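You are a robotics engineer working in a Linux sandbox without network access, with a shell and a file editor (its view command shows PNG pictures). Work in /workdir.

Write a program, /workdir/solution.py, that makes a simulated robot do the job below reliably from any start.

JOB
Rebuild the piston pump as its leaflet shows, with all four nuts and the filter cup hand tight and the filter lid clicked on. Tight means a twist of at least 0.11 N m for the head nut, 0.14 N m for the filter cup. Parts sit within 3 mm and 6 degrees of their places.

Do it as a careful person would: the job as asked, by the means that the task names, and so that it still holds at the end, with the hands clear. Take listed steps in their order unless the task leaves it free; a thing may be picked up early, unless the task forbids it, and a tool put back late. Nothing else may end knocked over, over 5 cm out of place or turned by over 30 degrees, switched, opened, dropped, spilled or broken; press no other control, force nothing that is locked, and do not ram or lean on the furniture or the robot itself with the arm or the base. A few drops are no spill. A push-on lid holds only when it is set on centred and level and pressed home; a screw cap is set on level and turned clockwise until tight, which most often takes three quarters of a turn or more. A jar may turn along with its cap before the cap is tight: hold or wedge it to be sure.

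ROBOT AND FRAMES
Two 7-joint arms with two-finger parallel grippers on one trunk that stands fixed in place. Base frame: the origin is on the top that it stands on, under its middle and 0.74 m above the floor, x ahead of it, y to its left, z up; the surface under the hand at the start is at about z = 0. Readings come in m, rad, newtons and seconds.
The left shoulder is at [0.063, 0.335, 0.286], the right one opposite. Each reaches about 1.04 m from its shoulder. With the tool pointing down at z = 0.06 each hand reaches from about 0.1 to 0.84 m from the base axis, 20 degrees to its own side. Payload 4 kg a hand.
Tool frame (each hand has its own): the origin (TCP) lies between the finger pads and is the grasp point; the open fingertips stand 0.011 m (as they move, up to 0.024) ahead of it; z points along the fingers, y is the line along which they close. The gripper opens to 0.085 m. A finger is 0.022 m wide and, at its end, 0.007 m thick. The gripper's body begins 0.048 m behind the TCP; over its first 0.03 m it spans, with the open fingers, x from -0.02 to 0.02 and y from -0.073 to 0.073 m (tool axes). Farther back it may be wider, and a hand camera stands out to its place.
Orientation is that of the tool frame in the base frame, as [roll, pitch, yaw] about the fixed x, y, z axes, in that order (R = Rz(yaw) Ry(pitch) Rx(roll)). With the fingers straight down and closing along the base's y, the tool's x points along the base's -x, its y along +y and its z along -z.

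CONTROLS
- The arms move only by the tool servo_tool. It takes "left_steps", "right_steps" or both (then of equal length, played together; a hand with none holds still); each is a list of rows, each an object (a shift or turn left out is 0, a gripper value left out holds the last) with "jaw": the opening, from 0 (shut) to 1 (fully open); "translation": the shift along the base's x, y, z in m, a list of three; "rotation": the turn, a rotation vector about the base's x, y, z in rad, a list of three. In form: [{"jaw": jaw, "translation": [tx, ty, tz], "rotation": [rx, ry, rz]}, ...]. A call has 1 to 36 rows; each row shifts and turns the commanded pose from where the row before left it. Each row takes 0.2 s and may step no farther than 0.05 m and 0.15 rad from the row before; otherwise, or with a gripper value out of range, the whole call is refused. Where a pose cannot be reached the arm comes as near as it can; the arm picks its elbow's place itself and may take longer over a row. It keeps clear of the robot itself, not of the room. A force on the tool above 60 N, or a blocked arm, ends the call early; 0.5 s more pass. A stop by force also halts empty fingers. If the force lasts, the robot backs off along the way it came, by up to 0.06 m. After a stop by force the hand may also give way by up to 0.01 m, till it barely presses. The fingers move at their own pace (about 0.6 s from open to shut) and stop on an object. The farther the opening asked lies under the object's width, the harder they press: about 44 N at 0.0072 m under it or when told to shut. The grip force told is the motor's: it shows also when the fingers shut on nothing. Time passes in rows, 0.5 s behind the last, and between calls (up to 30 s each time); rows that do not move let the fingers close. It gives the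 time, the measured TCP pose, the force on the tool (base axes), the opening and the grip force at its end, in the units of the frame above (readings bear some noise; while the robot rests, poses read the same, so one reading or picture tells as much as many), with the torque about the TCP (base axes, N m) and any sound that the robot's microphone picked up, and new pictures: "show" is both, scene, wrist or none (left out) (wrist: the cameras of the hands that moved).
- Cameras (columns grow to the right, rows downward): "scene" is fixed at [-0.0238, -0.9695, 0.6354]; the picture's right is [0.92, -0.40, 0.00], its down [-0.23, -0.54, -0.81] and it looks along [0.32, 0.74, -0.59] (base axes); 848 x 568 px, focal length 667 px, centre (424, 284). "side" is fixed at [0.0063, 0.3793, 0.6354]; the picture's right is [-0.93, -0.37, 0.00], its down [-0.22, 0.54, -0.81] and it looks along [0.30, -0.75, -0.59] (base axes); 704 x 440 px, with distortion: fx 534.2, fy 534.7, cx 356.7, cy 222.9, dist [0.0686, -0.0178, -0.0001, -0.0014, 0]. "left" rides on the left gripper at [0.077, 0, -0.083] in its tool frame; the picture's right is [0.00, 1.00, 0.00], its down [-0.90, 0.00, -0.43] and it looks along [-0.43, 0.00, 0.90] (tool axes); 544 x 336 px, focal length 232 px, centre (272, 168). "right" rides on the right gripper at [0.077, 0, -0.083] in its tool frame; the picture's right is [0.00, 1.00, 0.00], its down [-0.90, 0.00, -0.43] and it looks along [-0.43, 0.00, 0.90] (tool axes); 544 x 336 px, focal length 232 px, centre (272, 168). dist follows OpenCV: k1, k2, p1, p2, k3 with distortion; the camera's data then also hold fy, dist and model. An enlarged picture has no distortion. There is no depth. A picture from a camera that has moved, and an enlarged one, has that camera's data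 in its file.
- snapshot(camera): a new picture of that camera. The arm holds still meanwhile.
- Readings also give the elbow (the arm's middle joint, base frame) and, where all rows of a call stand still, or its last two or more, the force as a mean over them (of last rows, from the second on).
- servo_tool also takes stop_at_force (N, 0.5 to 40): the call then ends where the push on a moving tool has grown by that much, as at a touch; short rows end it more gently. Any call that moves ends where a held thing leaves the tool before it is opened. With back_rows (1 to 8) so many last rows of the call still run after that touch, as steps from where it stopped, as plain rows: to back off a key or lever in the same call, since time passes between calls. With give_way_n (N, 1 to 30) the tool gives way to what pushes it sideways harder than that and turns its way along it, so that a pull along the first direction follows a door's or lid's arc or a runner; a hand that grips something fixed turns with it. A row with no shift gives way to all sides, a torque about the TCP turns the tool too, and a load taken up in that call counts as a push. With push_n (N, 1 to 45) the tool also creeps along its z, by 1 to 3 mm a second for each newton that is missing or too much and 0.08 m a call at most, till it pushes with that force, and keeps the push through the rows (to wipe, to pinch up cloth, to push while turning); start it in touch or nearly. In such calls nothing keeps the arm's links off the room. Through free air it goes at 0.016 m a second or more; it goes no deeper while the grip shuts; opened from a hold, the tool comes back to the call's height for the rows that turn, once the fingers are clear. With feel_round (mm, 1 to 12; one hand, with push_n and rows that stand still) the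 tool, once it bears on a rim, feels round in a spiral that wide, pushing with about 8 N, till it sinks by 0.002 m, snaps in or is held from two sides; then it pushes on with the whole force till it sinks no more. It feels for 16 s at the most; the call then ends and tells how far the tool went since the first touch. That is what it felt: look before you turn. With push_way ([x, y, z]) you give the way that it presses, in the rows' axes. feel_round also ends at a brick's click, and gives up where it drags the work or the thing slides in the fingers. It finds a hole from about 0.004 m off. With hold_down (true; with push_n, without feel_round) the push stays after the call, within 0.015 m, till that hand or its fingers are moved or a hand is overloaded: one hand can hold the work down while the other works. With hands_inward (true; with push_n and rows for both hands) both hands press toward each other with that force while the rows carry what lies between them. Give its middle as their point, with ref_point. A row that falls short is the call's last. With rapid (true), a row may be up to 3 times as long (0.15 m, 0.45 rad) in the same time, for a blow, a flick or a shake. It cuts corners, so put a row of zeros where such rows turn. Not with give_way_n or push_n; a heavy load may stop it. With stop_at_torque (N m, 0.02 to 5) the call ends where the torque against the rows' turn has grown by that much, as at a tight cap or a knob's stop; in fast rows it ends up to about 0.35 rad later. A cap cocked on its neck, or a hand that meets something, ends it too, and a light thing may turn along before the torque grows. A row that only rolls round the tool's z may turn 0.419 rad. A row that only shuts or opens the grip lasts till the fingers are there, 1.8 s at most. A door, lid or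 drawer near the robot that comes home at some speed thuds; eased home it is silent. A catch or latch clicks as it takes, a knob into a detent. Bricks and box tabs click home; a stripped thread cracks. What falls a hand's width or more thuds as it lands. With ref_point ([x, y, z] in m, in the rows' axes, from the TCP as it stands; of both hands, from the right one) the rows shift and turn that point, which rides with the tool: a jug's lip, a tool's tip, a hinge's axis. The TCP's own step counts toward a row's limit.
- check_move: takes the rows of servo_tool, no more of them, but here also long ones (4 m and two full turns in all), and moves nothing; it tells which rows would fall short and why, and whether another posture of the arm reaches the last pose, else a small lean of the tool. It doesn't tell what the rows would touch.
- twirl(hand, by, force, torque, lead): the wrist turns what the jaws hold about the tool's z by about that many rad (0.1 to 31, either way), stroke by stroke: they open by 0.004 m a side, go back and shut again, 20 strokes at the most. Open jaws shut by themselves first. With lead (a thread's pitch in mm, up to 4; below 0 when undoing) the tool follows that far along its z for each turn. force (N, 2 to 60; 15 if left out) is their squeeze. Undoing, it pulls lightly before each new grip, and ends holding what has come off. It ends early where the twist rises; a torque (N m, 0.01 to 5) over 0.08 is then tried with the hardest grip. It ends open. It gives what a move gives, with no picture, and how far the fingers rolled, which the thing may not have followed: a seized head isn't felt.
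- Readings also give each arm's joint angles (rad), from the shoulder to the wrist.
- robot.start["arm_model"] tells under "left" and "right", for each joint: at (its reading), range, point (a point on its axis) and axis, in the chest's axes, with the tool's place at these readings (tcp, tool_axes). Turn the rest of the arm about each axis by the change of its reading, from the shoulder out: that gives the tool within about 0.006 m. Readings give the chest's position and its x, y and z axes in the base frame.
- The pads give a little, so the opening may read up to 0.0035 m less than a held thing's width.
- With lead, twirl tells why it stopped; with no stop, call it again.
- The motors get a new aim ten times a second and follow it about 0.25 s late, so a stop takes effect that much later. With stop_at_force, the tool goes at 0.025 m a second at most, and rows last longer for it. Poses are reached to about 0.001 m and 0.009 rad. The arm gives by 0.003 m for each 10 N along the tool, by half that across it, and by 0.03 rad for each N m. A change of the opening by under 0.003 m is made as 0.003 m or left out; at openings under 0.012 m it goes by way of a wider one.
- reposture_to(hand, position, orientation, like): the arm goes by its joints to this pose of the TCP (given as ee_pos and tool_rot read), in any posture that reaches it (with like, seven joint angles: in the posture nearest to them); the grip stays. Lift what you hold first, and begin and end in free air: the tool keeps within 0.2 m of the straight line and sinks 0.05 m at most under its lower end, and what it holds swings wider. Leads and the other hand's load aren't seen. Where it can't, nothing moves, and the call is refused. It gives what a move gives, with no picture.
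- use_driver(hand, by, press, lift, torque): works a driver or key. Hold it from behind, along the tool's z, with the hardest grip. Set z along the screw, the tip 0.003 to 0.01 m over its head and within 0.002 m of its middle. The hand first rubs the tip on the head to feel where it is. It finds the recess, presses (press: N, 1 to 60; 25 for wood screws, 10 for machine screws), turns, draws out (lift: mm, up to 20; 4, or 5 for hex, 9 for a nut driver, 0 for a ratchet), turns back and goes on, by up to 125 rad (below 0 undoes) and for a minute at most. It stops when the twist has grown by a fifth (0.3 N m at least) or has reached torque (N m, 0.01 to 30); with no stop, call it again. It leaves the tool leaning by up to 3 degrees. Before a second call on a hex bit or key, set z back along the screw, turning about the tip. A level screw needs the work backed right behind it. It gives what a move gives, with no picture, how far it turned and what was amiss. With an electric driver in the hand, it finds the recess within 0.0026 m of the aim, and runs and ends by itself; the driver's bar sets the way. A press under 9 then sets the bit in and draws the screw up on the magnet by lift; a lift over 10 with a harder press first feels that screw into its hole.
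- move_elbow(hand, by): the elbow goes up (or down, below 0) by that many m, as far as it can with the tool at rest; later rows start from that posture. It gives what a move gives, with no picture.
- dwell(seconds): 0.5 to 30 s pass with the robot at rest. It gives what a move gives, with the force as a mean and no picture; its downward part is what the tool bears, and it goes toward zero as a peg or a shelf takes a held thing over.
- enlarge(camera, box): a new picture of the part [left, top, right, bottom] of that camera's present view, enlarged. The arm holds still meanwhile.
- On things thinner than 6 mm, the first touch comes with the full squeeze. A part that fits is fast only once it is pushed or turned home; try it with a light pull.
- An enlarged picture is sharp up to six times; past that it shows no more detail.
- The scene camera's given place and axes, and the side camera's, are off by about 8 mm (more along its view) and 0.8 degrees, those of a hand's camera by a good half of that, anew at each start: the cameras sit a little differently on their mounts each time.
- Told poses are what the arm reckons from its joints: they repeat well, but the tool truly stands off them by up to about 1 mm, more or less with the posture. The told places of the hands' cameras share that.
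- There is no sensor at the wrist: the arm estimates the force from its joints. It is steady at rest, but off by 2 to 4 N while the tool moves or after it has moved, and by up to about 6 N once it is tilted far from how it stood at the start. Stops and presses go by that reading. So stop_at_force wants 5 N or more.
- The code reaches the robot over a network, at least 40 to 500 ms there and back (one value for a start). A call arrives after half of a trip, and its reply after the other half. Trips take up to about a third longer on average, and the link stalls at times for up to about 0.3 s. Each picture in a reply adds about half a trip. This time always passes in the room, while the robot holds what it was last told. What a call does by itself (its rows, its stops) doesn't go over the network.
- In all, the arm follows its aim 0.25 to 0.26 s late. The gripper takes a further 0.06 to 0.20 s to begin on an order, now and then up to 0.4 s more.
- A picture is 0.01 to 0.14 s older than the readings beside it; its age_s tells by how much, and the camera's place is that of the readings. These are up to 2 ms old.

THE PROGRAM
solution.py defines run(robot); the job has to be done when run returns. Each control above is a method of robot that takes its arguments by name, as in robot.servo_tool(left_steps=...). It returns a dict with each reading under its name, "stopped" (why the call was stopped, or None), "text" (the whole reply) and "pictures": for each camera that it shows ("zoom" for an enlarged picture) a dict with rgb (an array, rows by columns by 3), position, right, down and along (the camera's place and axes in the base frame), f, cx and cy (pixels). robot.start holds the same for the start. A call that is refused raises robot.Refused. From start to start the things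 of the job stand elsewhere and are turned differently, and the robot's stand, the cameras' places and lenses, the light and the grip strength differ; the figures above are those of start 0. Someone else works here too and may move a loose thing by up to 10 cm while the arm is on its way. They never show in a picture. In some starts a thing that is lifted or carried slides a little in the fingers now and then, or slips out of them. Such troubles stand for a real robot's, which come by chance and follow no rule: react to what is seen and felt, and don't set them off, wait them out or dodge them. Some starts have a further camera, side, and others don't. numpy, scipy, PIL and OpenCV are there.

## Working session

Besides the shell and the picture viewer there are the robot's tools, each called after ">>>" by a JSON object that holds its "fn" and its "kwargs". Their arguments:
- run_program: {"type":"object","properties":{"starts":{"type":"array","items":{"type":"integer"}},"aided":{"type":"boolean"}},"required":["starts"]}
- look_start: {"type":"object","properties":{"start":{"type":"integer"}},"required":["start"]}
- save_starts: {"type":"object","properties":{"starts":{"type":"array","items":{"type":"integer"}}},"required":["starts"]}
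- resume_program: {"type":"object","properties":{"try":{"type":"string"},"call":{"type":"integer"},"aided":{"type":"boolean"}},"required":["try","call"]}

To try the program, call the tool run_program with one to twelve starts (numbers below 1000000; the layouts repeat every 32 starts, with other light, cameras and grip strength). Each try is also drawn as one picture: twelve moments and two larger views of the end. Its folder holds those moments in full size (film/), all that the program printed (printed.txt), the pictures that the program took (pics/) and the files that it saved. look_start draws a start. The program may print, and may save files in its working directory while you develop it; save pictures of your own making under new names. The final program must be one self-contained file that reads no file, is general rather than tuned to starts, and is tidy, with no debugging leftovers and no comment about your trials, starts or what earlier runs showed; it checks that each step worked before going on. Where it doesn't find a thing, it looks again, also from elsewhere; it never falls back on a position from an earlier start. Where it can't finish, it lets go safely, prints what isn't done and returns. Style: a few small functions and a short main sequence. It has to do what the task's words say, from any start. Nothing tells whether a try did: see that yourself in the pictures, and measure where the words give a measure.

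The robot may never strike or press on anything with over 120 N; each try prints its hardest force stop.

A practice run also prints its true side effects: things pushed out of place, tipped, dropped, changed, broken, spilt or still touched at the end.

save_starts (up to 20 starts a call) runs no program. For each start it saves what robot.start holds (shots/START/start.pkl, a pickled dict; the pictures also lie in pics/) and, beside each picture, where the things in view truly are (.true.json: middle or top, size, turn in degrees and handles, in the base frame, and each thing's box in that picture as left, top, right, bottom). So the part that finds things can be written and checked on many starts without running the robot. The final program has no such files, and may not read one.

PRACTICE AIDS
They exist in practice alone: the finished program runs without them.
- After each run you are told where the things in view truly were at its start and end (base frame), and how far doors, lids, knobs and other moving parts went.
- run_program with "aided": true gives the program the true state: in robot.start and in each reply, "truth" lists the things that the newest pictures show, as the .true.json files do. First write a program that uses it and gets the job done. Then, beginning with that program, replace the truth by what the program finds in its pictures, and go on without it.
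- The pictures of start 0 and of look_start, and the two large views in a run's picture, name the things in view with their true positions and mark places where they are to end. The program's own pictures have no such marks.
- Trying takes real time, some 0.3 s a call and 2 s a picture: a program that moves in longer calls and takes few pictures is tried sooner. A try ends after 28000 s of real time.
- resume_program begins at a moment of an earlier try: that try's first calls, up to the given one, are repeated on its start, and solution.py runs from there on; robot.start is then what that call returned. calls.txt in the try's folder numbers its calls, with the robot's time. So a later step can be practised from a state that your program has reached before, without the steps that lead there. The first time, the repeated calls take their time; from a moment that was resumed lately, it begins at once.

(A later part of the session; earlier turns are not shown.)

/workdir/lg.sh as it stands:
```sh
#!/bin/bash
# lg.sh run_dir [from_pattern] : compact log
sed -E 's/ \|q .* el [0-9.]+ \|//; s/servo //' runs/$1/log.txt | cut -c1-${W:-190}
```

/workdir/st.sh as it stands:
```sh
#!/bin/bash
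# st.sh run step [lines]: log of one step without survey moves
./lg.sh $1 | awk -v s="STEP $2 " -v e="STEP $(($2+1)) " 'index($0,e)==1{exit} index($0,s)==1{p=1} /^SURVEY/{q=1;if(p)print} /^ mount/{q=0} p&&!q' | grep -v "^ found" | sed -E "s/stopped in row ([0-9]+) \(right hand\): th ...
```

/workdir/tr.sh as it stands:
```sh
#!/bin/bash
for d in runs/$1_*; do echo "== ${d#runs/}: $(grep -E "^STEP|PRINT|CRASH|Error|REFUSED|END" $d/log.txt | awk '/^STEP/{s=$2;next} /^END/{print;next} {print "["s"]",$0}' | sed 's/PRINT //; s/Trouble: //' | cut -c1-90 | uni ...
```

>>> {"fn": "run_program", "kwargs": {"starts": [78,91,97,101,102,85,110,108,109,111,112,113]}}

```text
start 78: the program ran to its end; ended at 1433 s after 643 calls; force stops 0; side effects: none; picture: runs/035_start78/film.png
truly, at the start (base frame, m): finned cylinder middle [0.145, 0.028, 0.022], turned 28.0 degrees; piston middle [0.225, 0.226, 0.033], turned -104.0 degrees; valve plate middle [0.338, 0.084, 0.016], turned -113.0 degrees; disc valve middle [0.33, -0.15, 0.008], turned -63.0 degrees; disc valve middle [0.186, -0.131, 0.008], turned 113.0 degrees; cylinder head middle [0.248, 0.132, 0.018], turned 94.0 degrees; pleated filter middle [0.424, -0.209, 0.013], turned -94.0 degrees; head nut middle [0.44, -0.267, 0.008], turned -109.0 degrees; head nut middle [0.395, -0.305, 0.008], turned -97.0 degrees; head nut middle [0.279, -0.292, 0.007], turned 88.0 degrees; head nut middle [0.408, -0.095, 0.008], turned -7.0 degrees; filter cup middle [-0.013, -0.243, 0.015], turned -105.0 degrees; filter lid middle [0.327, -0.321, 0.009], turned -54.0 degrees; pump leaflet middle [0.554, 0.048, 0.133], turned -92.0 degrees; pump crankcase middle [0.288, -0.055, 0.067], turned -90.0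 degrees; pegged nut block middle [0.206, -0.24, 0.009], turned -89.0 degrees
truly, at the end (base frame, m): finned cylinder middle [0.28, -0.054, 0.072], turned 91.0 degrees; piston middle [0.28, -0.054, 0.057], turned -121.0 degrees; valve plate middle [0.281, -0.054, 0.098], turned -90.0 degrees; disc valve middle [0.281, -0.066, 0.106], turned -48.0 degrees; disc valve middle [0.281, -0.043, 0.106], turned 124.0 degrees; cylinder head middle [0.28, -0.055, 0.119], turned 90.0 degrees; pleated filter middle [0.424, -0.209, 0.013], turned -94.0 degrees; head nut middle [0.261, -0.025, 0.13], turned -141.0 degrees; head nut middle [0.299, -0.025, 0.13], turned -149.0 degrees; head nut middle [0.279, -0.292, 0.007], turned 88.0 degrees; head nut middle [0.299, -0.085, 0.13], turned -21.0 degrees; filter cup middle [-0.013, -0.243, 0.015], turned -105.0 degrees; filter lid middle [0.327, -0.321, 0.009], turned -54.0 degrees; pump crankcase middle [0.288, -0.055, 0.067], turned -90.0 degrees; short plate rest middle [0.338, 0.084, 0.006], turned -113.0 degrees; pump leaflet middle [0.554, 0.048, 0.133], turned -92.0 degrees

start 91: the program ran to its end; ended at 1232 s after 622 calls; force stops 0; side effects: none; picture: runs/035_start91/film.png
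truly, at the start (base frame, m): finned cylinder middle [0.142, 0.092, 0.022], turned 157.0 degrees; piston middle [0.192, 0.24, 0.033], turned 72.0 degrees; valve plate middle [0.373, 0.083, 0.016], turned -75.0 degrees; disc valve middle [0.136, 0.0, 0.008], turned 160.0 degrees; disc valve middle [0.141, -0.059, 0.008], turned -47.0 degrees; cylinder head middle [0.267, 0.092, 0.018], turned 125.0 degrees; pleated filter middle [0.405, -0.32, 0.013], turned -87.0 degrees; head nut middle [0.026, -0.189, 0.008], turned -49.0 degrees; head nut middle [0.182, -0.008, 0.008], turned -78.0 degrees; head nut middle [0.39, 0.008, 0.008], turned -143.0 degrees; head nut middle [0.243, -0.388, 0.008], turned -55.0 degrees; filter cup middle [0.4, -0.183, 0.015], turned 117.0 degrees; filter lid middle [0.481, -0.364, 0.009], turned 179.0 degrees; pump leaflet middle [0.561, -0.076, 0.133], turned -89.0 degrees; light switch rocker middle [0.686, -0.25, 0.453], turned to 7.0 degrees (shut -7.0, open 7.0); short plate rest middle [0.373, 0.083, 0.006], turned -75.0 degrees
truly, at the end (base frame, m): finned cylinder middle [0.28, -0.055, 0.072], turned 90.0 degrees; piston middle [0.28, -0.055, 0.057], turned 41.0 degrees; valve plate middle [0.28, -0.054, 0.098], turned -90.0 degrees; disc valve middle [0.281, -0.043, 0.106], turned 115.0 degrees; disc valve middle [0.281, -0.066, 0.106], turned -73.0 degrees; cylinder head middle [0.281, -0.055, 0.119], turned 90.0 degrees; pleated filter middle [0.281, -0.054, 0.152], turned 33.0 degrees; head nut middle [0.299, -0.025, 0.13], turned 177.0 degrees; head nut middle [0.261, -0.085, 0.13], turned -154.0 degrees; head nut middle [0.261, -0.025, 0.13], turned 152.0 degrees; head nut middle [0.299, -0.085, 0.13], turned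 35.0 degrees; filter cup middle [0.281, -0.055, 0.143], turned -156.0 degrees; filter lid middle [0.281, -0.055, 0.162], turned -103.0 degrees; pump crankcase middle [0.288, -0.055, 0.067], turned -90.0 degrees; short plate rest middle [0.373, 0.083, 0.006], turned -75.0 degrees; pump leaflet middle [0.561, -0.076, 0.133], turned -89.0 degrees
truly, parts that move: light switch rocker turns from -7 (shut) to 7 (open) degrees: 7 at the start, 7 to 7 on the way, 7 at the end

start 97: the program ran to its end; ended at 1039 s after 566 calls; force stops 0; side effects: none; picture: runs/035_start97/film.png
truly, at the start (base frame, m): finned cylinder middle [0.19, -0.115, 0.022], turned 114.0 degrees; piston middle [0.445, 0.123, 0.033], turned 93.0 degrees; valve plate middle [0.383, -0.072, 0.016], turned -107.0 degrees; disc valve middle [0.451, -0.16, 0.008], turned -179.0 degrees; disc valve middle [0.312, -0.027, 0.008], turned 80.0 degrees; cylinder head middle [0.191, 0.012, 0.018], turned 46.0 degrees; pleated filter middle [0.374, -0.325, 0.013], turned -94.0 degrees; head nut middle [0.151, -0.412, 0.008], turned 87.0 degrees; head nut middle [0.254, -0.425, 0.019], turned -19.0 degrees; head nut middle [0.212, -0.352, 0.008], turned -151.0 degrees; head nut middle [0.183, -0.222, 0.008], turned -26.0 degrees; filter cup middle [0.457, -0.22, 0.015], turned 67.0 degrees; filter lid middle [0.449, -0.333, 0.009], turned -164.0 degrees; pump leaflet middle [0.614, -0.205, 0.133], turned -90.0 degrees; pegged nut block middle [0.264, -0.428, 0.009], turned -80.0 degrees; short plate rest middle [0.383, -0.072, 0.006], turned -107.0 degrees
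truly, at the end (base frame, m): finned cylinder middle [0.33, -0.205, 0.072], turned 90.0 degrees; piston middle [0.331, -0.205, 0.057], turned 58.0 degrees; valve plate middle [0.33, -0.205, 0.098], turned -90.0 degrees; disc valve middle [0.33, -0.216, 0.106], turned -159.0 degrees; disc valve middle [0.33, -0.193, 0.106], turned 57.0 degrees; cylinder head middle [0.33, -0.204, 0.119], turned 90.0 degrees; pleated filter middle [0.331, -0.206, 0.152], turned -135.0 degrees; head nut middle [0.311, -0.175, 0.13], turned 81.0 degrees; head nut middle [0.349, -0.175, 0.13], turned 74.0 degrees; head nut middle [0.311, -0.235, 0.13], turned 136.0 degrees; head nut middle [0.349, -0.235, 0.13], turned -53.0 degrees; filter cup middle [0.33, -0.204, 0.143], turned 149.0 degrees; filter lid middle [0.33, -0.204, 0.162], turned -121.0 degrees; pump crankcase middle [0.338, -0.205, 0.067], turned -90.0 degrees; short plate rest middle [0.383, -0.072, 0.006], turned -107.0 degrees; pump leaflet middle [0.614, -0.205, 0.133], turned -90.0 degrees

start 101: the program ran to its end; ended at 1091 s after 579 calls; force stops 0; side effects: none; picture: runs/035_start101/film.png
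truly, at the start (base frame, m): finned cylinder middle [0.45, -0.346, 0.022], turned 68.0 degrees; piston middle [0.227, -0.152, 0.033], turned -34.0 degrees; valve plate middle [0.372, -0.033, 0.016], turned -90.0 degrees; disc valve middle [0.367, -0.314, 0.008], turned -128.0 degrees; disc valve middle [0.222, -0.087, 0.008], turned -47.0 degrees; cylinder head middle [0.159, 0.0, 0.018], turned -50.0 degrees; pleated filter middle [0.491, -0.487, 0.013], turned 132.0 degrees; head nut middle [0.339, -0.445, 0.008], turned 41.0 degrees; head nut middle [0.314, -0.538, 0.008], turned -159.0 degrees; head nut middle [0.307, -0.076, 0.008], turned 128.0 degrees; head nut middle [0.247, -0.265, 0.008], turned 139.0 degrees; filter cup middle [0.155, -0.148, 0.015], turned -13.0 degrees; filter lid middle [0.395, -0.502, 0.009], turned -90.0 degrees; piston block middle [0.395, 0.057, 0.016], turned -90.0 degrees; pump leaflet middle [0.614, -0.205, 0.133], turned -90.0 degrees; short plate rest middle [0.372, -0.033, 0.006], turned -90.0 degrees
truly, at the end (base frame, m): finned cylinder middle [0.33, -0.205, 0.072], turned 90.0 degrees; piston middle [0.329, -0.205, 0.057], turned -54.0 degrees; valve plate middle [0.33, -0.205, 0.098], turned -90.0 degrees; disc valve middle [0.33, -0.216, 0.106], turned -110.0 degrees; disc valve middle [0.33, -0.193, 0.106], turned -66.0 degrees; cylinder head middle [0.331, -0.205, 0.119], turned -90.0 degrees; pleated filter middle [0.33, -0.205, 0.152], turned 104.0 degrees; head nut middle [0.311, -0.175, 0.13], turned 80.0 degrees; head nut middle [0.349, -0.175, 0.13], turned -109.0 degrees; head nut middle [0.349, -0.235, 0.13], turned 141.0 degrees; head nut middle [0.311, -0.235, 0.13], turned 133.0 degrees; filter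 cup middle [0.331, -0.205, 0.143], turned 27.0 degrees; filter lid middle [0.331, -0.205, 0.162], turned -46.0 degrees; pump crankcase middle [0.338, -0.205, 0.067], turned -90.0 degrees; short plate rest middle [0.372, -0.033, 0.006], turned -90.0 degrees; pump leaflet middle [0.614, -0.205, 0.133], turned -90.0 degrees

start 102: the program ran to its end; ended at 2249 s after 1152 calls; force stops 0; side effects: pump filter is still touched; picture: runs/035_start102/film.png
truly, at the start (base frame, m): finned cylinder middle [0.119, -0.116, 0.022], turned 149.0 degrees; piston middle [0.504, 0.059, 0.033], turned -40.0 degrees; valve plate middle [0.419, -0.07, 0.016], turned -103.0 degrees; disc valve middle [0.25, -0.151, 0.008], turned 65.0 degrees; disc valve middle [0.457, -0.164, 0.008], turned -52.0 degrees; cylinder head middle [0.19, 0.076, 0.018], turned -12.0 degrees; pleated filter middle [0.146, -0.463, 0.013], turned 128.0 degrees; head nut middle [0.182, -0.407, 0.008], turned 29.0 degrees; head nut middle [0.487, -0.357, 0.008], turned 172.0 degrees; head nut middle [0.482, -0.294, 0.008], turned 23.0 degrees; head nut middle [0.421, -0.298, 0.008], turned 116.0 degrees; filter cup middle [0.115, -0.229, 0.015], turned 174.0 degrees; filter lid middle [0.365, -0.489, 0.009], turned -118.0 degrees; pump leaflet middle [0.614, -0.205, 0.133], turned -90.0 degrees; light switch rocker middle [0.736, -0.4, 0.453], turned to 7.0 degrees (shut -7.0, open 7.0); short plate rest middle [0.419, -0.07, 0.006], turned -103.0 degrees
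truly, at the end (base frame, m): finned cylinder middle [0.33, -0.204, 0.072], turned 90.0 degrees; piston middle [0.33, -0.205, 0.057], turned -57.0 degrees; valve plate middle [0.33, -0.204, 0.098], turned -90.0 degrees; disc valve middle [0.33, -0.192, 0.106], turned 26.0 degrees; disc valve middle [0.33, -0.215, 0.106], turned -57.0 degrees; cylinder head middle [0.33, -0.204, 0.119], turned -90.0 degrees; pleated filter middle [0.147, -0.463, 0.053], turned 128.0 degrees; head nut middle [0.311, -0.175, 0.13], turned 103.0 degrees; head nut middle [0.349, -0.235, 0.13], turned -138.0 degrees; head nut middle [0.311, -0.235, 0.13], turned 35.0 degrees; head nut middle [0.349, -0.175, 0.13], turned 158.0 degrees; filter cup middle [0.33, -0.204, 0.143], turned 66.0 degrees; filter lid middle [0.365, -0.489, 0.009], turned -118.0 degrees; pegged nut block middle [0.255, -0.395, 0.009], turned -90.0 degrees; pump crankcase middle [0.338, -0.205, 0.067], turned -90.0 degrees; clutch drum middle [0.33, 0.55, 0.026], turned -90.0 degrees
truly, parts that move: light switch rocker turns from -7 (shut) to 7 (open) degrees: 7 at the start, 7 to 7 on the way, 7 at the end

start 85: the program ran to its end; ended at 918 s after 502 calls; force stops 0; side effects: none; picture: runs/035_start85/film.png
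truly, at the start (base frame, m): finned cylinder middle [0.191, 0.008, 0.022], turned -86.0 degrees; piston middle [0.49, 0.181, 0.033], turned -1.0 degrees; valve plate middle [0.431, 0.041, 0.016], turned -119.0 degrees; disc valve middle [0.404, -0.434, 0.008], turned 158.0 degrees; disc valve middle [0.46, -0.212, 0.008], turned 49.0 degrees; cylinder head middle [0.27, 0.096, 0.018], turned 96.0 degrees; pleated filter middle [0.216, -0.109, 0.013], turned 79.0 degrees; head nut middle [0.453, -0.426, 0.008], turned 60.0 degrees; head nut middle [0.326, -0.24, 0.008], turned -90.0 degrees; head nut middle [0.486, -0.437, 0.008], turned -91.0 degrees; head nut middle [0.486, -0.145, 0.008], turned -64.0 degrees; filter cup middle [0.386, -0.261, 0.015], turned -97.0 degrees; filter lid middle [0.015, -0.222, 0.009], turned -18.0 degrees; pump leaflet middle [0.614, -0.105, 0.133], turned -90.0 degrees; short plate rest middle [0.431, 0.041, 0.006], turned -119.0 degrees; pump crankcase middle [0.338, -0.105, 0.067], turned -90.0 degrees
truly, at the end (base frame, m): finned cylinder middle [0.33, -0.105, 0.072], turned -90.0 degrees; piston middle [0.33, -0.105, 0.057], turned -9.0 degrees; valve plate middle [0.33, -0.104, 0.098], turned -90.0 degrees; disc valve middle [0.331, -0.093, 0.106], turned -157.0 degrees; disc valve middle [0.4, -0.141, 0.008], turned 95.0 degrees; cylinder head middle [0.27, 0.096, 0.018], turned 96.0 degrees; pleated filter middle [0.216, -0.109, 0.013], turned 79.0 degrees; head nut middle [0.453, -0.426, 0.008], turned 60.0 degrees; head nut middle [0.326, -0.24, 0.008], turned -90.0 degrees; head nut middle [0.486, -0.437, 0.008], turned -91.0 degrees; head nut middle [0.486, -0.145, 0.008], turned -64.0 degrees; filter cup middle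 [0.386, -0.261, 0.015], turned -97.0 degrees; filter lid middle [0.015, -0.222, 0.009], turned -18.0 degrees; pump crankcase middle [0.338, -0.105, 0.067], turned -90.0 degrees; short plate rest middle [0.431, 0.041, 0.006], turned -119.0 degrees; pump leaflet middle [0.614, -0.105, 0.133], turned -90.0 degrees
truly, parts that move: light switch rocker turns from -7 (shut) to 7 (open) degrees: 7 at the start, 7 to 7 on the way, 7 at the end

start 110: the program ran to its end; ended at 1226 s after 587 calls; force stops 0; side effects: none; picture: runs/035_start110/film.png
truly, at the start (base frame, m): finned cylinder middle [0.145, 0.028, 0.022], turned 28.0 degrees; piston middle [0.225, 0.226, 0.033], turned -104.0 degrees; valve plate middle [0.338, 0.083, 0.016], turned -113.0 degrees; disc valve middle [0.33, -0.15, 0.008], turned -63.0 degrees; disc valve middle [0.186, -0.131, 0.008], turned 113.0 degrees; cylinder head middle [0.248, 0.132, 0.018], turned 94.0 degrees; pleated filter middle [0.424, -0.21, 0.013], turned -94.0 degrees; head nut middle [0.44, -0.267, 0.008], turned -109.0 degrees; head nut middle [0.395, -0.305, 0.008], turned -97.0 degrees; head nut middle [0.279, -0.292, 0.007], turned 88.0 degrees; head nut middle [0.408, -0.095, 0.008], turned -8.0 degrees; filter cup middle [-0.013, -0.243, 0.015], turned -105.0 degrees; filter lid middle [0.327, -0.321, 0.009], turned -54.0 degrees; pump leaflet middle [0.554, 0.048, 0.133], turned -92.0 degrees; pump crankcase middle [0.288, -0.055, 0.067], turned -90.0 degrees; short plate rest middle [0.338, 0.083, 0.006], turned -113.0 degrees
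truly, at the end (base frame, m): finned cylinder middle [0.281, -0.055, 0.072], turned 90.0 degrees; piston middle [0.281, -0.055, 0.057], turned -121.0 degrees; valve plate middle [0.281, -0.055, 0.098], turned -90.0 degrees; disc valve middle [0.281, -0.043, 0.106], turned -45.0 degrees; disc valve middle [0.281, -0.066, 0.106], turned 114.0 degrees; cylinder head middle [0.281, -0.055, 0.119], turned 90.0 degrees; pleated filter middle [0.424, -0.21, 0.013], turned -94.0 degrees; head nut middle [0.261, -0.025, 0.13], turned -156.0 degrees; head nut middle [0.299, -0.085, 0.13], turned -34.0 degrees; head nut middle [0.279, -0.292, 0.007], turned 88.0 degrees; head nut middle [0.299, -0.025, 0.13], turned -41.0 degrees; filter cup middle [-0.013, -0.243, 0.015], turned -105.0 degrees; filter lid middle [0.327, -0.321, 0.009], turned -54.0 degrees; pump crankcase middle [0.288, -0.055, 0.067], turned -90.0 degrees; short plate rest middle [0.338, 0.083, 0.006], turned -113.0 degrees; pump leaflet middle [0.554, 0.048, 0.133], turned -92.0 degrees

start 108: the program ran to its end; ended at 1191 s after 642 calls; force stops 0; side effects: none; picture: runs/035_start108/film.png
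truly, at the start (base frame, m): finned cylinder middle [0.209, -0.127, 0.022], turned -167.0 degrees; piston middle [0.497, 0.059, 0.033], turned -138.0 degrees; valve plate middle [0.394, -0.05, 0.016], turned -92.0 degrees; disc valve middle [0.481, -0.132, 0.008], turned -161.0 degrees; disc valve middle [0.411, -0.373, 0.008], turned 78.0 degrees; cylinder head middle [0.095, -0.079, 0.018], turned 56.0 degrees; pleated filter middle [0.598, -0.476, 0.013], turned -6.0 degrees; head nut middle [0.466, -0.39, 0.008], turned 152.0 degrees; head nut middle [0.286, -0.3, 0.008], turned -83.0 degrees; head nut middle [0.472, -0.297, 0.008], turned 154.0 degrees; head nut middle [0.358, -0.344, 0.008], turned 104.0 degrees; filter cup middle [0.198, -0.243, 0.015], turned 144.0 degrees; filter lid middle [0.369, -0.468, 0.009], turned -86.0 degrees; light switch rocker middle [0.736, -0.4, 0.453], turned to 7.0 degrees (shut -7.0, open 7.0); pump leaflet middle [0.607, -0.206, 0.133], turned -91.0 degrees; piston block middle [0.461, 0.072, 0.016], turned -115.0 degrees
truly, at the end (base frame, m): finned cylinder middle [0.331, -0.205, 0.072], turned 90.0 degrees; piston middle [0.331, -0.205, 0.057], turned -146.0 degrees; valve plate middle [0.331, -0.205, 0.098], turned -90.0 degrees; disc valve middle [0.331, -0.193, 0.106], turned 127.0 degrees; disc valve middle [0.331, -0.217, 0.106], turned 80.0 degrees; cylinder head middle [0.331, -0.205, 0.119], turned 90.0 degrees; pleated filter middle [0.33, -0.205, 0.152], turned -20.0 degrees; head nut middle [0.311, -0.175, 0.13], turned 80.0 degrees; head nut middle [0.349, -0.175, 0.13], turned 16.0 degrees; head nut middle [0.311, -0.235, 0.13], turned 75.0 degrees; head nut middle [0.349, -0.235, 0.13], turned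 144.0 degrees; filter cup middle [0.331, -0.205, 0.143], turned 180.0 degrees; filter lid middle [0.331, -0.205, 0.162], turned -45.0 degrees; pump crankcase middle [0.338, -0.205, 0.067], turned -90.0 degrees; short plate rest middle [0.394, -0.05, 0.006], turned -92.0 degrees; pump leaflet middle [0.607, -0.206, 0.133], turned -91.0 degrees
truly, parts that move: light switch rocker turns from -7 (shut) to 7 (open) degrees: 7 at the start, 7 to 7 on the way, 7 at the end

start 109: the program ran to its end; ended at 1027 s after 567 calls; force stops 0; side effects: none; picture: runs/035_start109/film.png
truly, at the start (base frame, m): finned cylinder middle [0.198, 0.133, 0.022], turned 9.0 degrees; piston middle [0.293, 0.137, 0.033], turned -165.0 degrees; valve plate middle [0.402, 0.041, 0.016], turned -107.0 degrees; disc valve middle [0.305, -0.383, 0.019], turned -128.0 degrees; disc valve middle [0.311, -0.331, 0.019], turned 90.0 degrees; cylinder head middle [0.113, -0.02, 0.018], turned -14.0 degrees; pleated filter middle [0.219, -0.199, 0.013], turned -84.0 degrees; head nut middle [0.473, -0.216, 0.008], turned -86.0 degrees; head nut middle [0.208, -0.397, 0.008], turned 88.0 degrees; head nut middle [0.267, 0.034, 0.008], turned -170.0 degrees; head nut middle [0.234, -0.341, 0.008], turned 165.0 degrees; filter cup middle [0.171, -0.109, 0.015], turned -46.0 degrees; filter lid middle [0.447, -0.326, 0.009], turned -115.0 degrees; pump leaflet middle [0.61, -0.109, 0.133], turned -89.0 degrees; pegged nut block middle [0.294, -0.334, 0.009], turned -92.0 degrees; short plate rest middle [0.402, 0.041, 0.006], turned -107.0 degrees
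truly, at the end (base frame, m): finned cylinder middle [0.331, -0.105, 0.072], turned -90.0 degrees; piston middle [0.331, -0.105, 0.057], turned 172.0 degrees; valve plate middle [0.331, -0.105, 0.098], turned -90.0 degrees; disc valve middle [0.331, -0.094, 0.106], turned -66.0 degrees; disc valve middle [0.331, -0.117, 0.106], turned 135.0 degrees; cylinder head middle [0.331, -0.105, 0.119], turned -90.0 degrees; pleated filter middle [0.331, -0.104, 0.152], turned -69.0 degrees; head nut middle [0.349, -0.135, 0.13], turned -74.0 degrees; head nut middle [0.311, -0.075, 0.13], turned 164.0 degrees; head nut middle [0.349, -0.075, 0.13], turned 161.0 degrees; head nut middle [0.311, -0.135, 0.13], turned -139.0 degrees; filter cup middle [0.331, -0.105, 0.143], turned -48.0 degrees; filter lid middle [0.331, -0.105, 0.162], turned -70.0 degrees; pump crankcase middle [0.338, -0.105, 0.067], turned -90.0 degrees; short plate rest middle [0.402, 0.041, 0.006], turned -107.0 degrees; pump leaflet middle [0.61, -0.109, 0.133], turned -89.0 degrees

start 111: the program ran to its end; ended at 1114 s after 546 calls; force stops 0; side effects: none; picture: runs/035_start111/film.png
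truly, at the start (base frame, m): finned cylinder middle [0.219, 0.023, 0.022], turned -171.0 degrees; piston middle [0.219, 0.118, 0.033], turned 96.0 degrees; valve plate middle [0.425, 0.033, 0.016], turned -56.0 degrees; disc valve middle [0.488, -0.254, 0.008], turned -159.0 degrees; disc valve middle [0.314, -0.404, 0.008], turned -40.0 degrees; cylinder head middle [0.184, -0.106, 0.018], turned -101.0 degrees; pleated filter middle [0.489, -0.421, 0.013], turned -7.0 degrees; head nut middle [0.196, -0.206, 0.008], turned 55.0 degrees; head nut middle [0.27, -0.198, 0.008], turned -97.0 degrees; head nut middle [0.48, -0.359, 0.008], turned 68.0 degrees; head nut middle [0.373, -0.313, 0.008], turned 53.0 degrees; filter cup middle [0.463, -0.102, 0.015], turned -140.0 degrees; filter lid middle [0.399, -0.379, 0.009], turned 94.0 degrees; pump crankcase middle [0.338, -0.105, 0.067], turned -90.0 degrees; pump leaflet middle [0.614, -0.105, 0.133], turned -90.0 degrees; short plate rest middle [0.425, 0.033, 0.006], turned -56.0 degrees
truly, at the end (base frame, m): finned cylinder middle [0.329, -0.104, 0.072], turned 90.0 degrees; piston middle [0.329, -0.105, 0.057], turned 64.0 degrees; valve plate middle [0.33, -0.104, 0.098], turned -90.0 degrees; disc valve middle [0.331, -0.093, 0.106], turned 130.0 degrees; disc valve middle [0.331, -0.116, 0.106], turned 14.0 degrees; cylinder head middle [0.33, -0.105, 0.119], turned -90.0 degrees; pleated filter middle [0.331, -0.104, 0.152], turned 139.0 degrees; head nut middle [0.349, -0.135, 0.13], turned 94.0 degrees; head nut middle [0.311, -0.135, 0.13], turned -154.0 degrees; head nut middle [0.311, -0.075, 0.13], turned 32.0 degrees; head nut middle [0.349, -0.075, 0.13], turned 84.0 degrees; filter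 cup middle [0.33, -0.105, 0.143], turned -69.0 degrees; filter lid middle [0.33, -0.105, 0.162], turned 138.0 degrees; pump crankcase middle [0.338, -0.105, 0.067], turned -90.0 degrees; short plate rest middle [0.426, 0.033, 0.006], turned -56.0 degrees; pump leaflet middle [0.614, -0.105, 0.133], turned -90.0 degrees
truly, parts that move: light switch rocker turns from -7 (shut) to 7 (open) degrees: 7 at the start, 7 to 7 on the way, 7 at the end

start 112: the program ran to its end; ended at 1034 s after 574 calls; force stops 0; side effects: none; picture: runs/035_start112/film.png
truly, at the start (base frame, m): finned cylinder middle [0.116, -0.049, 0.022], turned 21.0 degrees; piston middle [0.568, 0.16, 0.033], turned -145.0 degrees; valve plate middle [0.403, 0.044, 0.016], turned -119.0 degrees; disc valve middle [0.174, 0.073, 0.008], turned 69.0 degrees; disc valve middle [0.217, -0.407, 0.008], turned 30.0 degrees; cylinder head middle [0.278, 0.074, 0.018], turned -62.0 degrees; pleated filter middle [0.46, -0.375, 0.013], turned 179.0 degrees; head nut middle [0.22, -0.127, 0.008], turned 125.0 degrees; head nut middle [0.455, -0.325, 0.008], turned 151.0 degrees; head nut middle [0.453, -0.058, 0.008], turned -118.0 degrees; head nut middle [0.319, -0.227, 0.008], turned -103.0 degrees; filter cup middle [0.155, -0.15, 0.015], turned 49.0 degrees; filter lid middle [0.447, -0.256, 0.009], turned -65.0 degrees; pump leaflet middle [0.604, -0.102, 0.133], turned -90.0 degrees; pegged nut block middle [0.255, -0.295, 0.009], turned -90.0 degrees; short plate rest middle [0.403, 0.044, 0.006], turned -119.0 degrees
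truly, at the end (base frame, m): finned cylinder middle [0.33, -0.104, 0.072], turned -90.0 degrees; piston middle [0.33, -0.104, 0.057], turned -126.0 degrees; valve plate middle [0.33, -0.104, 0.098], turned -90.0 degrees; disc valve middle [0.331, -0.116, 0.106], turned 33.0 degrees; disc valve middle [0.33, -0.092, 0.106], turned 162.0 degrees; cylinder head middle [0.331, -0.105, 0.119], turned -90.0 degrees; pleated filter middle [0.33, -0.104, 0.152], turned 149.0 degrees; head nut middle [0.349, -0.135, 0.13], turned 31.0 degrees; head nut middle [0.311, -0.075, 0.13], turned 92.0 degrees; head nut middle [0.349, -0.075, 0.13], turned -94.0 degrees; head nut middle [0.311, -0.135, 0.13], turned -35.0 degrees; filter cup middle [0.331, -0.105, 0.143], turned 87.0 degrees; filter lid middle [0.331, -0.105, 0.162], turned -23.0 degrees; pump crankcase middle [0.338, -0.105, 0.067], turned -90.0 degrees; short plate rest middle [0.402, 0.044, 0.006], turned -119.0 degrees; pump leaflet middle [0.604, -0.102, 0.133], turned -90.0 degrees

start 113: the program ran to its end; ended at 759 s after 318 calls; force stops 0; side effects: none; picture: runs/035_start113/film.png
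truly, at the start (base frame, m): finned cylinder middle [0.245, -0.069, 0.022], turned -90.0 degrees; piston middle [0.222, 0.038, 0.033], turned 60.0 degrees; valve plate middle [0.351, -0.074, 0.016], turned -96.0 degrees; disc valve middle [0.251, -0.193, 0.008], turned 162.0 degrees; disc valve middle [0.148, -0.409, 0.008], turned 129.0 degrees; cylinder head middle [0.127, -0.178, 0.018], turned -134.0 degrees; pleated filter middle [0.441, -0.368, 0.013], turned -33.0 degrees; head nut middle [0.183, -0.288, 0.008], turned -1.0 degrees; head nut middle [0.341, -0.332, 0.008], turned 94.0 degrees; head nut middle [0.34, -0.477, 0.008], turned 135.0 degrees; head nut middle [0.151, -0.484, 0.008], turned -9.0 degrees; filter cup middle [0.463, -0.265, 0.015], turned 27.0 degrees; filter lid middle [0.433, -0.504, 0.009], turned 90.0 degrees; pump leaflet middle [0.614, -0.205, 0.133], turned -90.0 degrees; light switch rocker middle [0.736, -0.4, 0.453], turned to 7.0 degrees (shut -7.0, open 7.0); pegged nut block middle [0.255, -0.395, 0.009], turned -90.0 degrees
truly, at the end (base frame, m): finned cylinder middle [0.331, -0.205, 0.072], turned -90.0 degrees; piston middle [0.331, -0.206, 0.057], turned 9.0 degrees; valve plate middle [0.331, -0.205, 0.098], turned -90.0 degrees; disc valve middle [0.251, -0.193, 0.008], turned 162.0 degrees; disc valve middle [0.148, -0.409, 0.008], turned 129.0 degrees; cylinder head middle [0.127, -0.178, 0.018], turned -134.0 degrees; pleated filter middle [0.441, -0.368, 0.013], turned -33.0 degrees; head nut middle [0.183, -0.288, 0.008], turned -1.0 degrees; head nut middle [0.341, -0.332, 0.008], turned 94.0 degrees; head nut middle [0.34, -0.477, 0.008], turned 135.0 degrees; head nut middle [0.151, -0.484, 0.008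], turned -9.0 degrees; filter cup middle [0.463, -0.265, 0.015], turned 27.0 degrees; filter lid middle [0.433, -0.504, 0.009], turned 90.0 degrees; pump crankcase middle [0.338, -0.205, 0.067], turned -90.0 degrees; short plate rest middle [0.351, -0.074, 0.006], turned -96.0 degrees; pump leaflet middle [0.614, -0.205, 0.133], turned -90.0 degrees
truly, parts that move: light switch rocker turns from -7 (shut) to 7 (open) degrees: 7 at the start, 7 to 7 on the way, 7 at the end
```

```bash
cd /workdir; ./tr.sh 035; grep -h " calib" runs/035*/log.txt | cut -c1-150
```

```text
== 035_start101: END real 1737 
== 035_start102: 2 [3] the disc valve does not go into its place. 2 [5] the cylinder head was not recognised in the fingers. 2 [6] the head nut does not go into its place. 3 [7] the head nut does not go into its place. 2 [9] the head nut does not go into its place. [11] CRASH Traceback (most recent call last): [11]     if time.time() - T0 > LIMIT: raise TimeoutError('real time limit') [11] TimeoutError: real time limit END real 2700 
== 035_start108: [0] the finned cylinder left the fingers. [3] the disc valve is not where it was seen. END real 1816 
== 035_start109: END real 1607 
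== 035_start110: 7 [9] the hand finds no way to the place. [9] Stopped: the head nut could not be fitted. Not done: head nut, filter cup, pleated fil END real 1670 
== 035_start111: END real 1735 
== 035_start112: END real 1661 
== 035_start113: 7 [3] the hand finds no way to the place. [3] Stopped: the disc valve could not be fitted. Not done: disc valve, disc valve, cylinde END real 982 
== 035_start78: [8] the head nut is not where it was seen. 7 [9] the hand finds no way to the place. [9] Stopped: the head nut could not be fitted. Not done: head nut, filter cup, pleated fil END real 1835 
== 035_start85: 2 [3] the disc valve does not go into its place. [4] the disc valve left the fingers. 6 [4] the hand finds no way to the place. [4] Stopped: the disc valve could not be fitted. Not done: disc valve, cylinder head, head END real 1226 
== 035_start91: [6] the head nut could not be gripped. END real 1769 
== 035_start97: END real 1681 
 calib [ 1.52 -0.07 -1.79] 0.67 1 ['0.75', '0.75', '0.68', '0.64', '0.57', '0.68', '0.61', '0.67']
 calib [ 0.79  0.03 -0.99] 0.52 1 ['0.66', '0.74', '0.65', '0.61', '0.48', '0.67', '0.64', '0.69']
 calib [-1.9  -0.34  2.17] 0.72 1 ['0.66', '0.72', '0.65', '0.59', '0.47', '0.64', '0.60', '0.69']
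 calib [-1.43 -0.36  1.46] 0.72 1 ['0.67', '0.68', '0.61', '0.65', '0.51', '0.67']
 calib [-2.07  0.48  2.41] 0.66 1 ['0.66', '0.68', '0.63', '0.66', '0.66', '0.70']
 calib [0.01 0.01 0.12] 0.52 1 ['0.73', '0.71', '0.57', '0.70', '0.60', '0.71']
 calib [-1.32  0.15  1.23] 0.50 1 ['0.68', '0.71', '0.66', '0.61', '0.59', '0.68']
 calib [-1.69 -0.34  2.03] 0.71 1 ['0.61', '0.69', '0.60', '0.60', '0.54', '0.64', '0.54', '0.67']
 calib [-1.05  0.16  1.13] 0.71 1 ['0.70', '0.70', '0.58', '0.63', '0.69', '0.67']
 calib [-0.39 -0.07  0.48] 0.73 1 ['0.56', '0.53', '0.60', '0.44', '0.60']
 calib [-0.83  0.16  0.94] 0.74 1 ['0.59', '0.64', '0.61', '0.65', '0.55', '0.59']
 calib [-1.27  0.26  1.7 ] 0.73 1 ['0.68', '0.74', '0.64', '0.55', '0.43', '0.65', '0.62', '0.70']
```

```bash
cd /workdir; W=200 ./st.sh 035_start110 9 40; echo; W=200 ./st.sh 035_start113 3 30; grep found runs/035_start113/log.txt | grep valve; grep found runs/035_start110/log.txt | grep "head nut"
```

```text
STEP 9 head nut call 376 real 1210
PRINT Trouble: the hand finds no way to the place.
SURVEY
 mount [-0.31 1.84 -5.84] [ 2.72 -0.09 0.99] pump [281.14 -54.82 0. ] yaw 89.9 tilt [0. 0.]
PRINT Trouble: the hand finds no way to the place.
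SURVEY
 mount [-0.31 1.84 -5.84] [ 2.72 -0.09 0.99] pump [281.08 -55.05 0. ] yaw 90.1 tilt [0. 0.]
PRINT Trouble: the hand finds no way to the place.
SURVEY
 mount [-0.31 1.84 -5.84] [ 2.72 -0.09 0.99] pump [281.09 -55.93 0. ] yaw 90.1 tilt [0. 0.]
PRINT Trouble: the hand finds no way to the place.
SURVEY
 mount [-0.31 1.84 -5.84] [ 2.72 -0.09 0.99] pump [281.44 -55.11 0. ] yaw 89.9 tilt [0. 0.]
PRINT Trouble: the hand finds no way to the place.
SURVEY
 mount [-0.31 1.84 -5.84] [ 2.72 -0.09 0.99] pump [280.77 -54.8 0. ] yaw 90.1 tilt [0. 0.]
PRINT Trouble: the hand finds no way to the place.
SURVEY
 mount [-0.31 1.84 -5.84] [ 2.72 -0.09 0.99] pump [280.82 -55.27 0. ] yaw 90.0 tilt [0. 0.]
PRINT Trouble: the hand finds no way to the place.
PRINT Stopped: the head nut could not be fitted. Not done: head nut, filter cup, pleated filter, filter lid.
 #587 1225.5 2 [281.2 -54.9 320.4] F [-0.1, 0.3, -0.2] Mz -0.21 w 85.1 0.0
END real 1670

STEP 3 disc valve call 117 real 411
PRINT Trouble: the hand finds no way to the place.
SURVEY
 mount [ 1.84 2.72 -7.17] [ 1.06 1.96 -10.05] pump [ 329.63 -204.55 0. ] yaw 90.1 tilt [0. 0.]
PRINT Trouble: the hand finds no way to the place.
SURVEY
 mount [ 1.84 2.72 -7.17] [ 1.06 1.96 -10.05] pump [ 329.87 -204.39 -0. ] yaw 90.1 tilt [0. 0.]
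PRINT Trouble: the hand finds no way to the place.
SURVEY
 mount [ 1.84 2.72 -7.17] [ 1.06 1.96 -10.05] pump [ 329.57 -204.17 -0. ] yaw 90.0 tilt [0. 0.]
PRINT Trouble: the hand finds no way to the place.
SURVEY
 mount [ 1.84 2.72 -7.17] [ 1.06 1.96 -10.05] pump [ 329.53 -204.5 -0. ] yaw 89.9 tilt [0. 0.]
PRINT Trouble: the hand finds no way to the place.
SURVEY
 mount [ 1.84 2.72 -7.17] [ 1.06 1.96 -10.05] pump [ 329.91 -204.81 0. ] yaw 90.1 tilt [0. 0.]
PRINT Trouble: the hand finds no way to the place.
SURVEY
 mount [ 1.84 2.72 -7.17] [ 1.06 1.96 -10.05] pump [ 329.87 -204.3 0. ] yaw 90.0 tilt [0. 0.]
PRINT Trouble: the hand finds no way to the place.
PRINT Stopped: the disc valve could not be fitted. Not done: disc valve, disc valve, cylinder head, head nut, head nut, head nut, head nut, filter cup, pleated filter, filter lid.
 #318 759.3 2 [ 329. -204.6 319.9] F [0.8, -0.1, -1.5] Mz -0.05 w 85.1 0.1
END real 982
 found valve plate 0.76@350,-73,16
 found disc valve 0.53@250,-192,7 0.49@148,-408,7
 found disc valve 0.53@250,-192,7 0.47@148,-408,7
 found disc valve 0.53@250,-192,7 0.43@148,-408,7
 found disc valve 0.51@250,-192,7 0.44@148,-408,7
 found disc valve 0.53@250,-192,7 0.47@148,-408,7
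 found disc valve 0.53@250,-192,7 0.43@148,-408,7
 found disc valve 0.52@250,-192,7 0.47@148,-408,7
 found head nut 0.76@441,-267,8 0.75@396,-305,8 0.73@409,-95,8 0.54@280,-292,7(1.6) 0.49@249,353,8 0.45@248,304,19 0.43@561,-877,7(1.6) 0.42@-87,-404,19(1.6) 0.41@55,-266,19(1.6)
 found head nut 0.51@280,-292,7(1.6) 0.47@248,349,19 0.45@248,304,19
 found head nut 0.52@248,304,19 0.50@248,348,19 0.49@280,-292,7(1.6) 0.42@591,-864,19(1.6) 0.41@519,273,7(1.6)
 found head nut 0.53@280,-293,7(1.6) 0.46@249,348,19 0.45@249,304,19 0.42@70,-265,19 0.41@56,-266,19(1.6)
 found head nut 0.56@280,-292,7(1.6) 0.49@248,349,19 0.46@249,304,19
 found head nut 0.65@70,-282,19(1.6) 0.51@280,-292,7(1.6) 0.50@45,-286,19 0.48@248,305,19 0.47@248,349,19
 found head nut 0.54@280,-292,7(1.6) 0.51@248,308,8 0.47@249,348,19 0.41@42,-275,8
```

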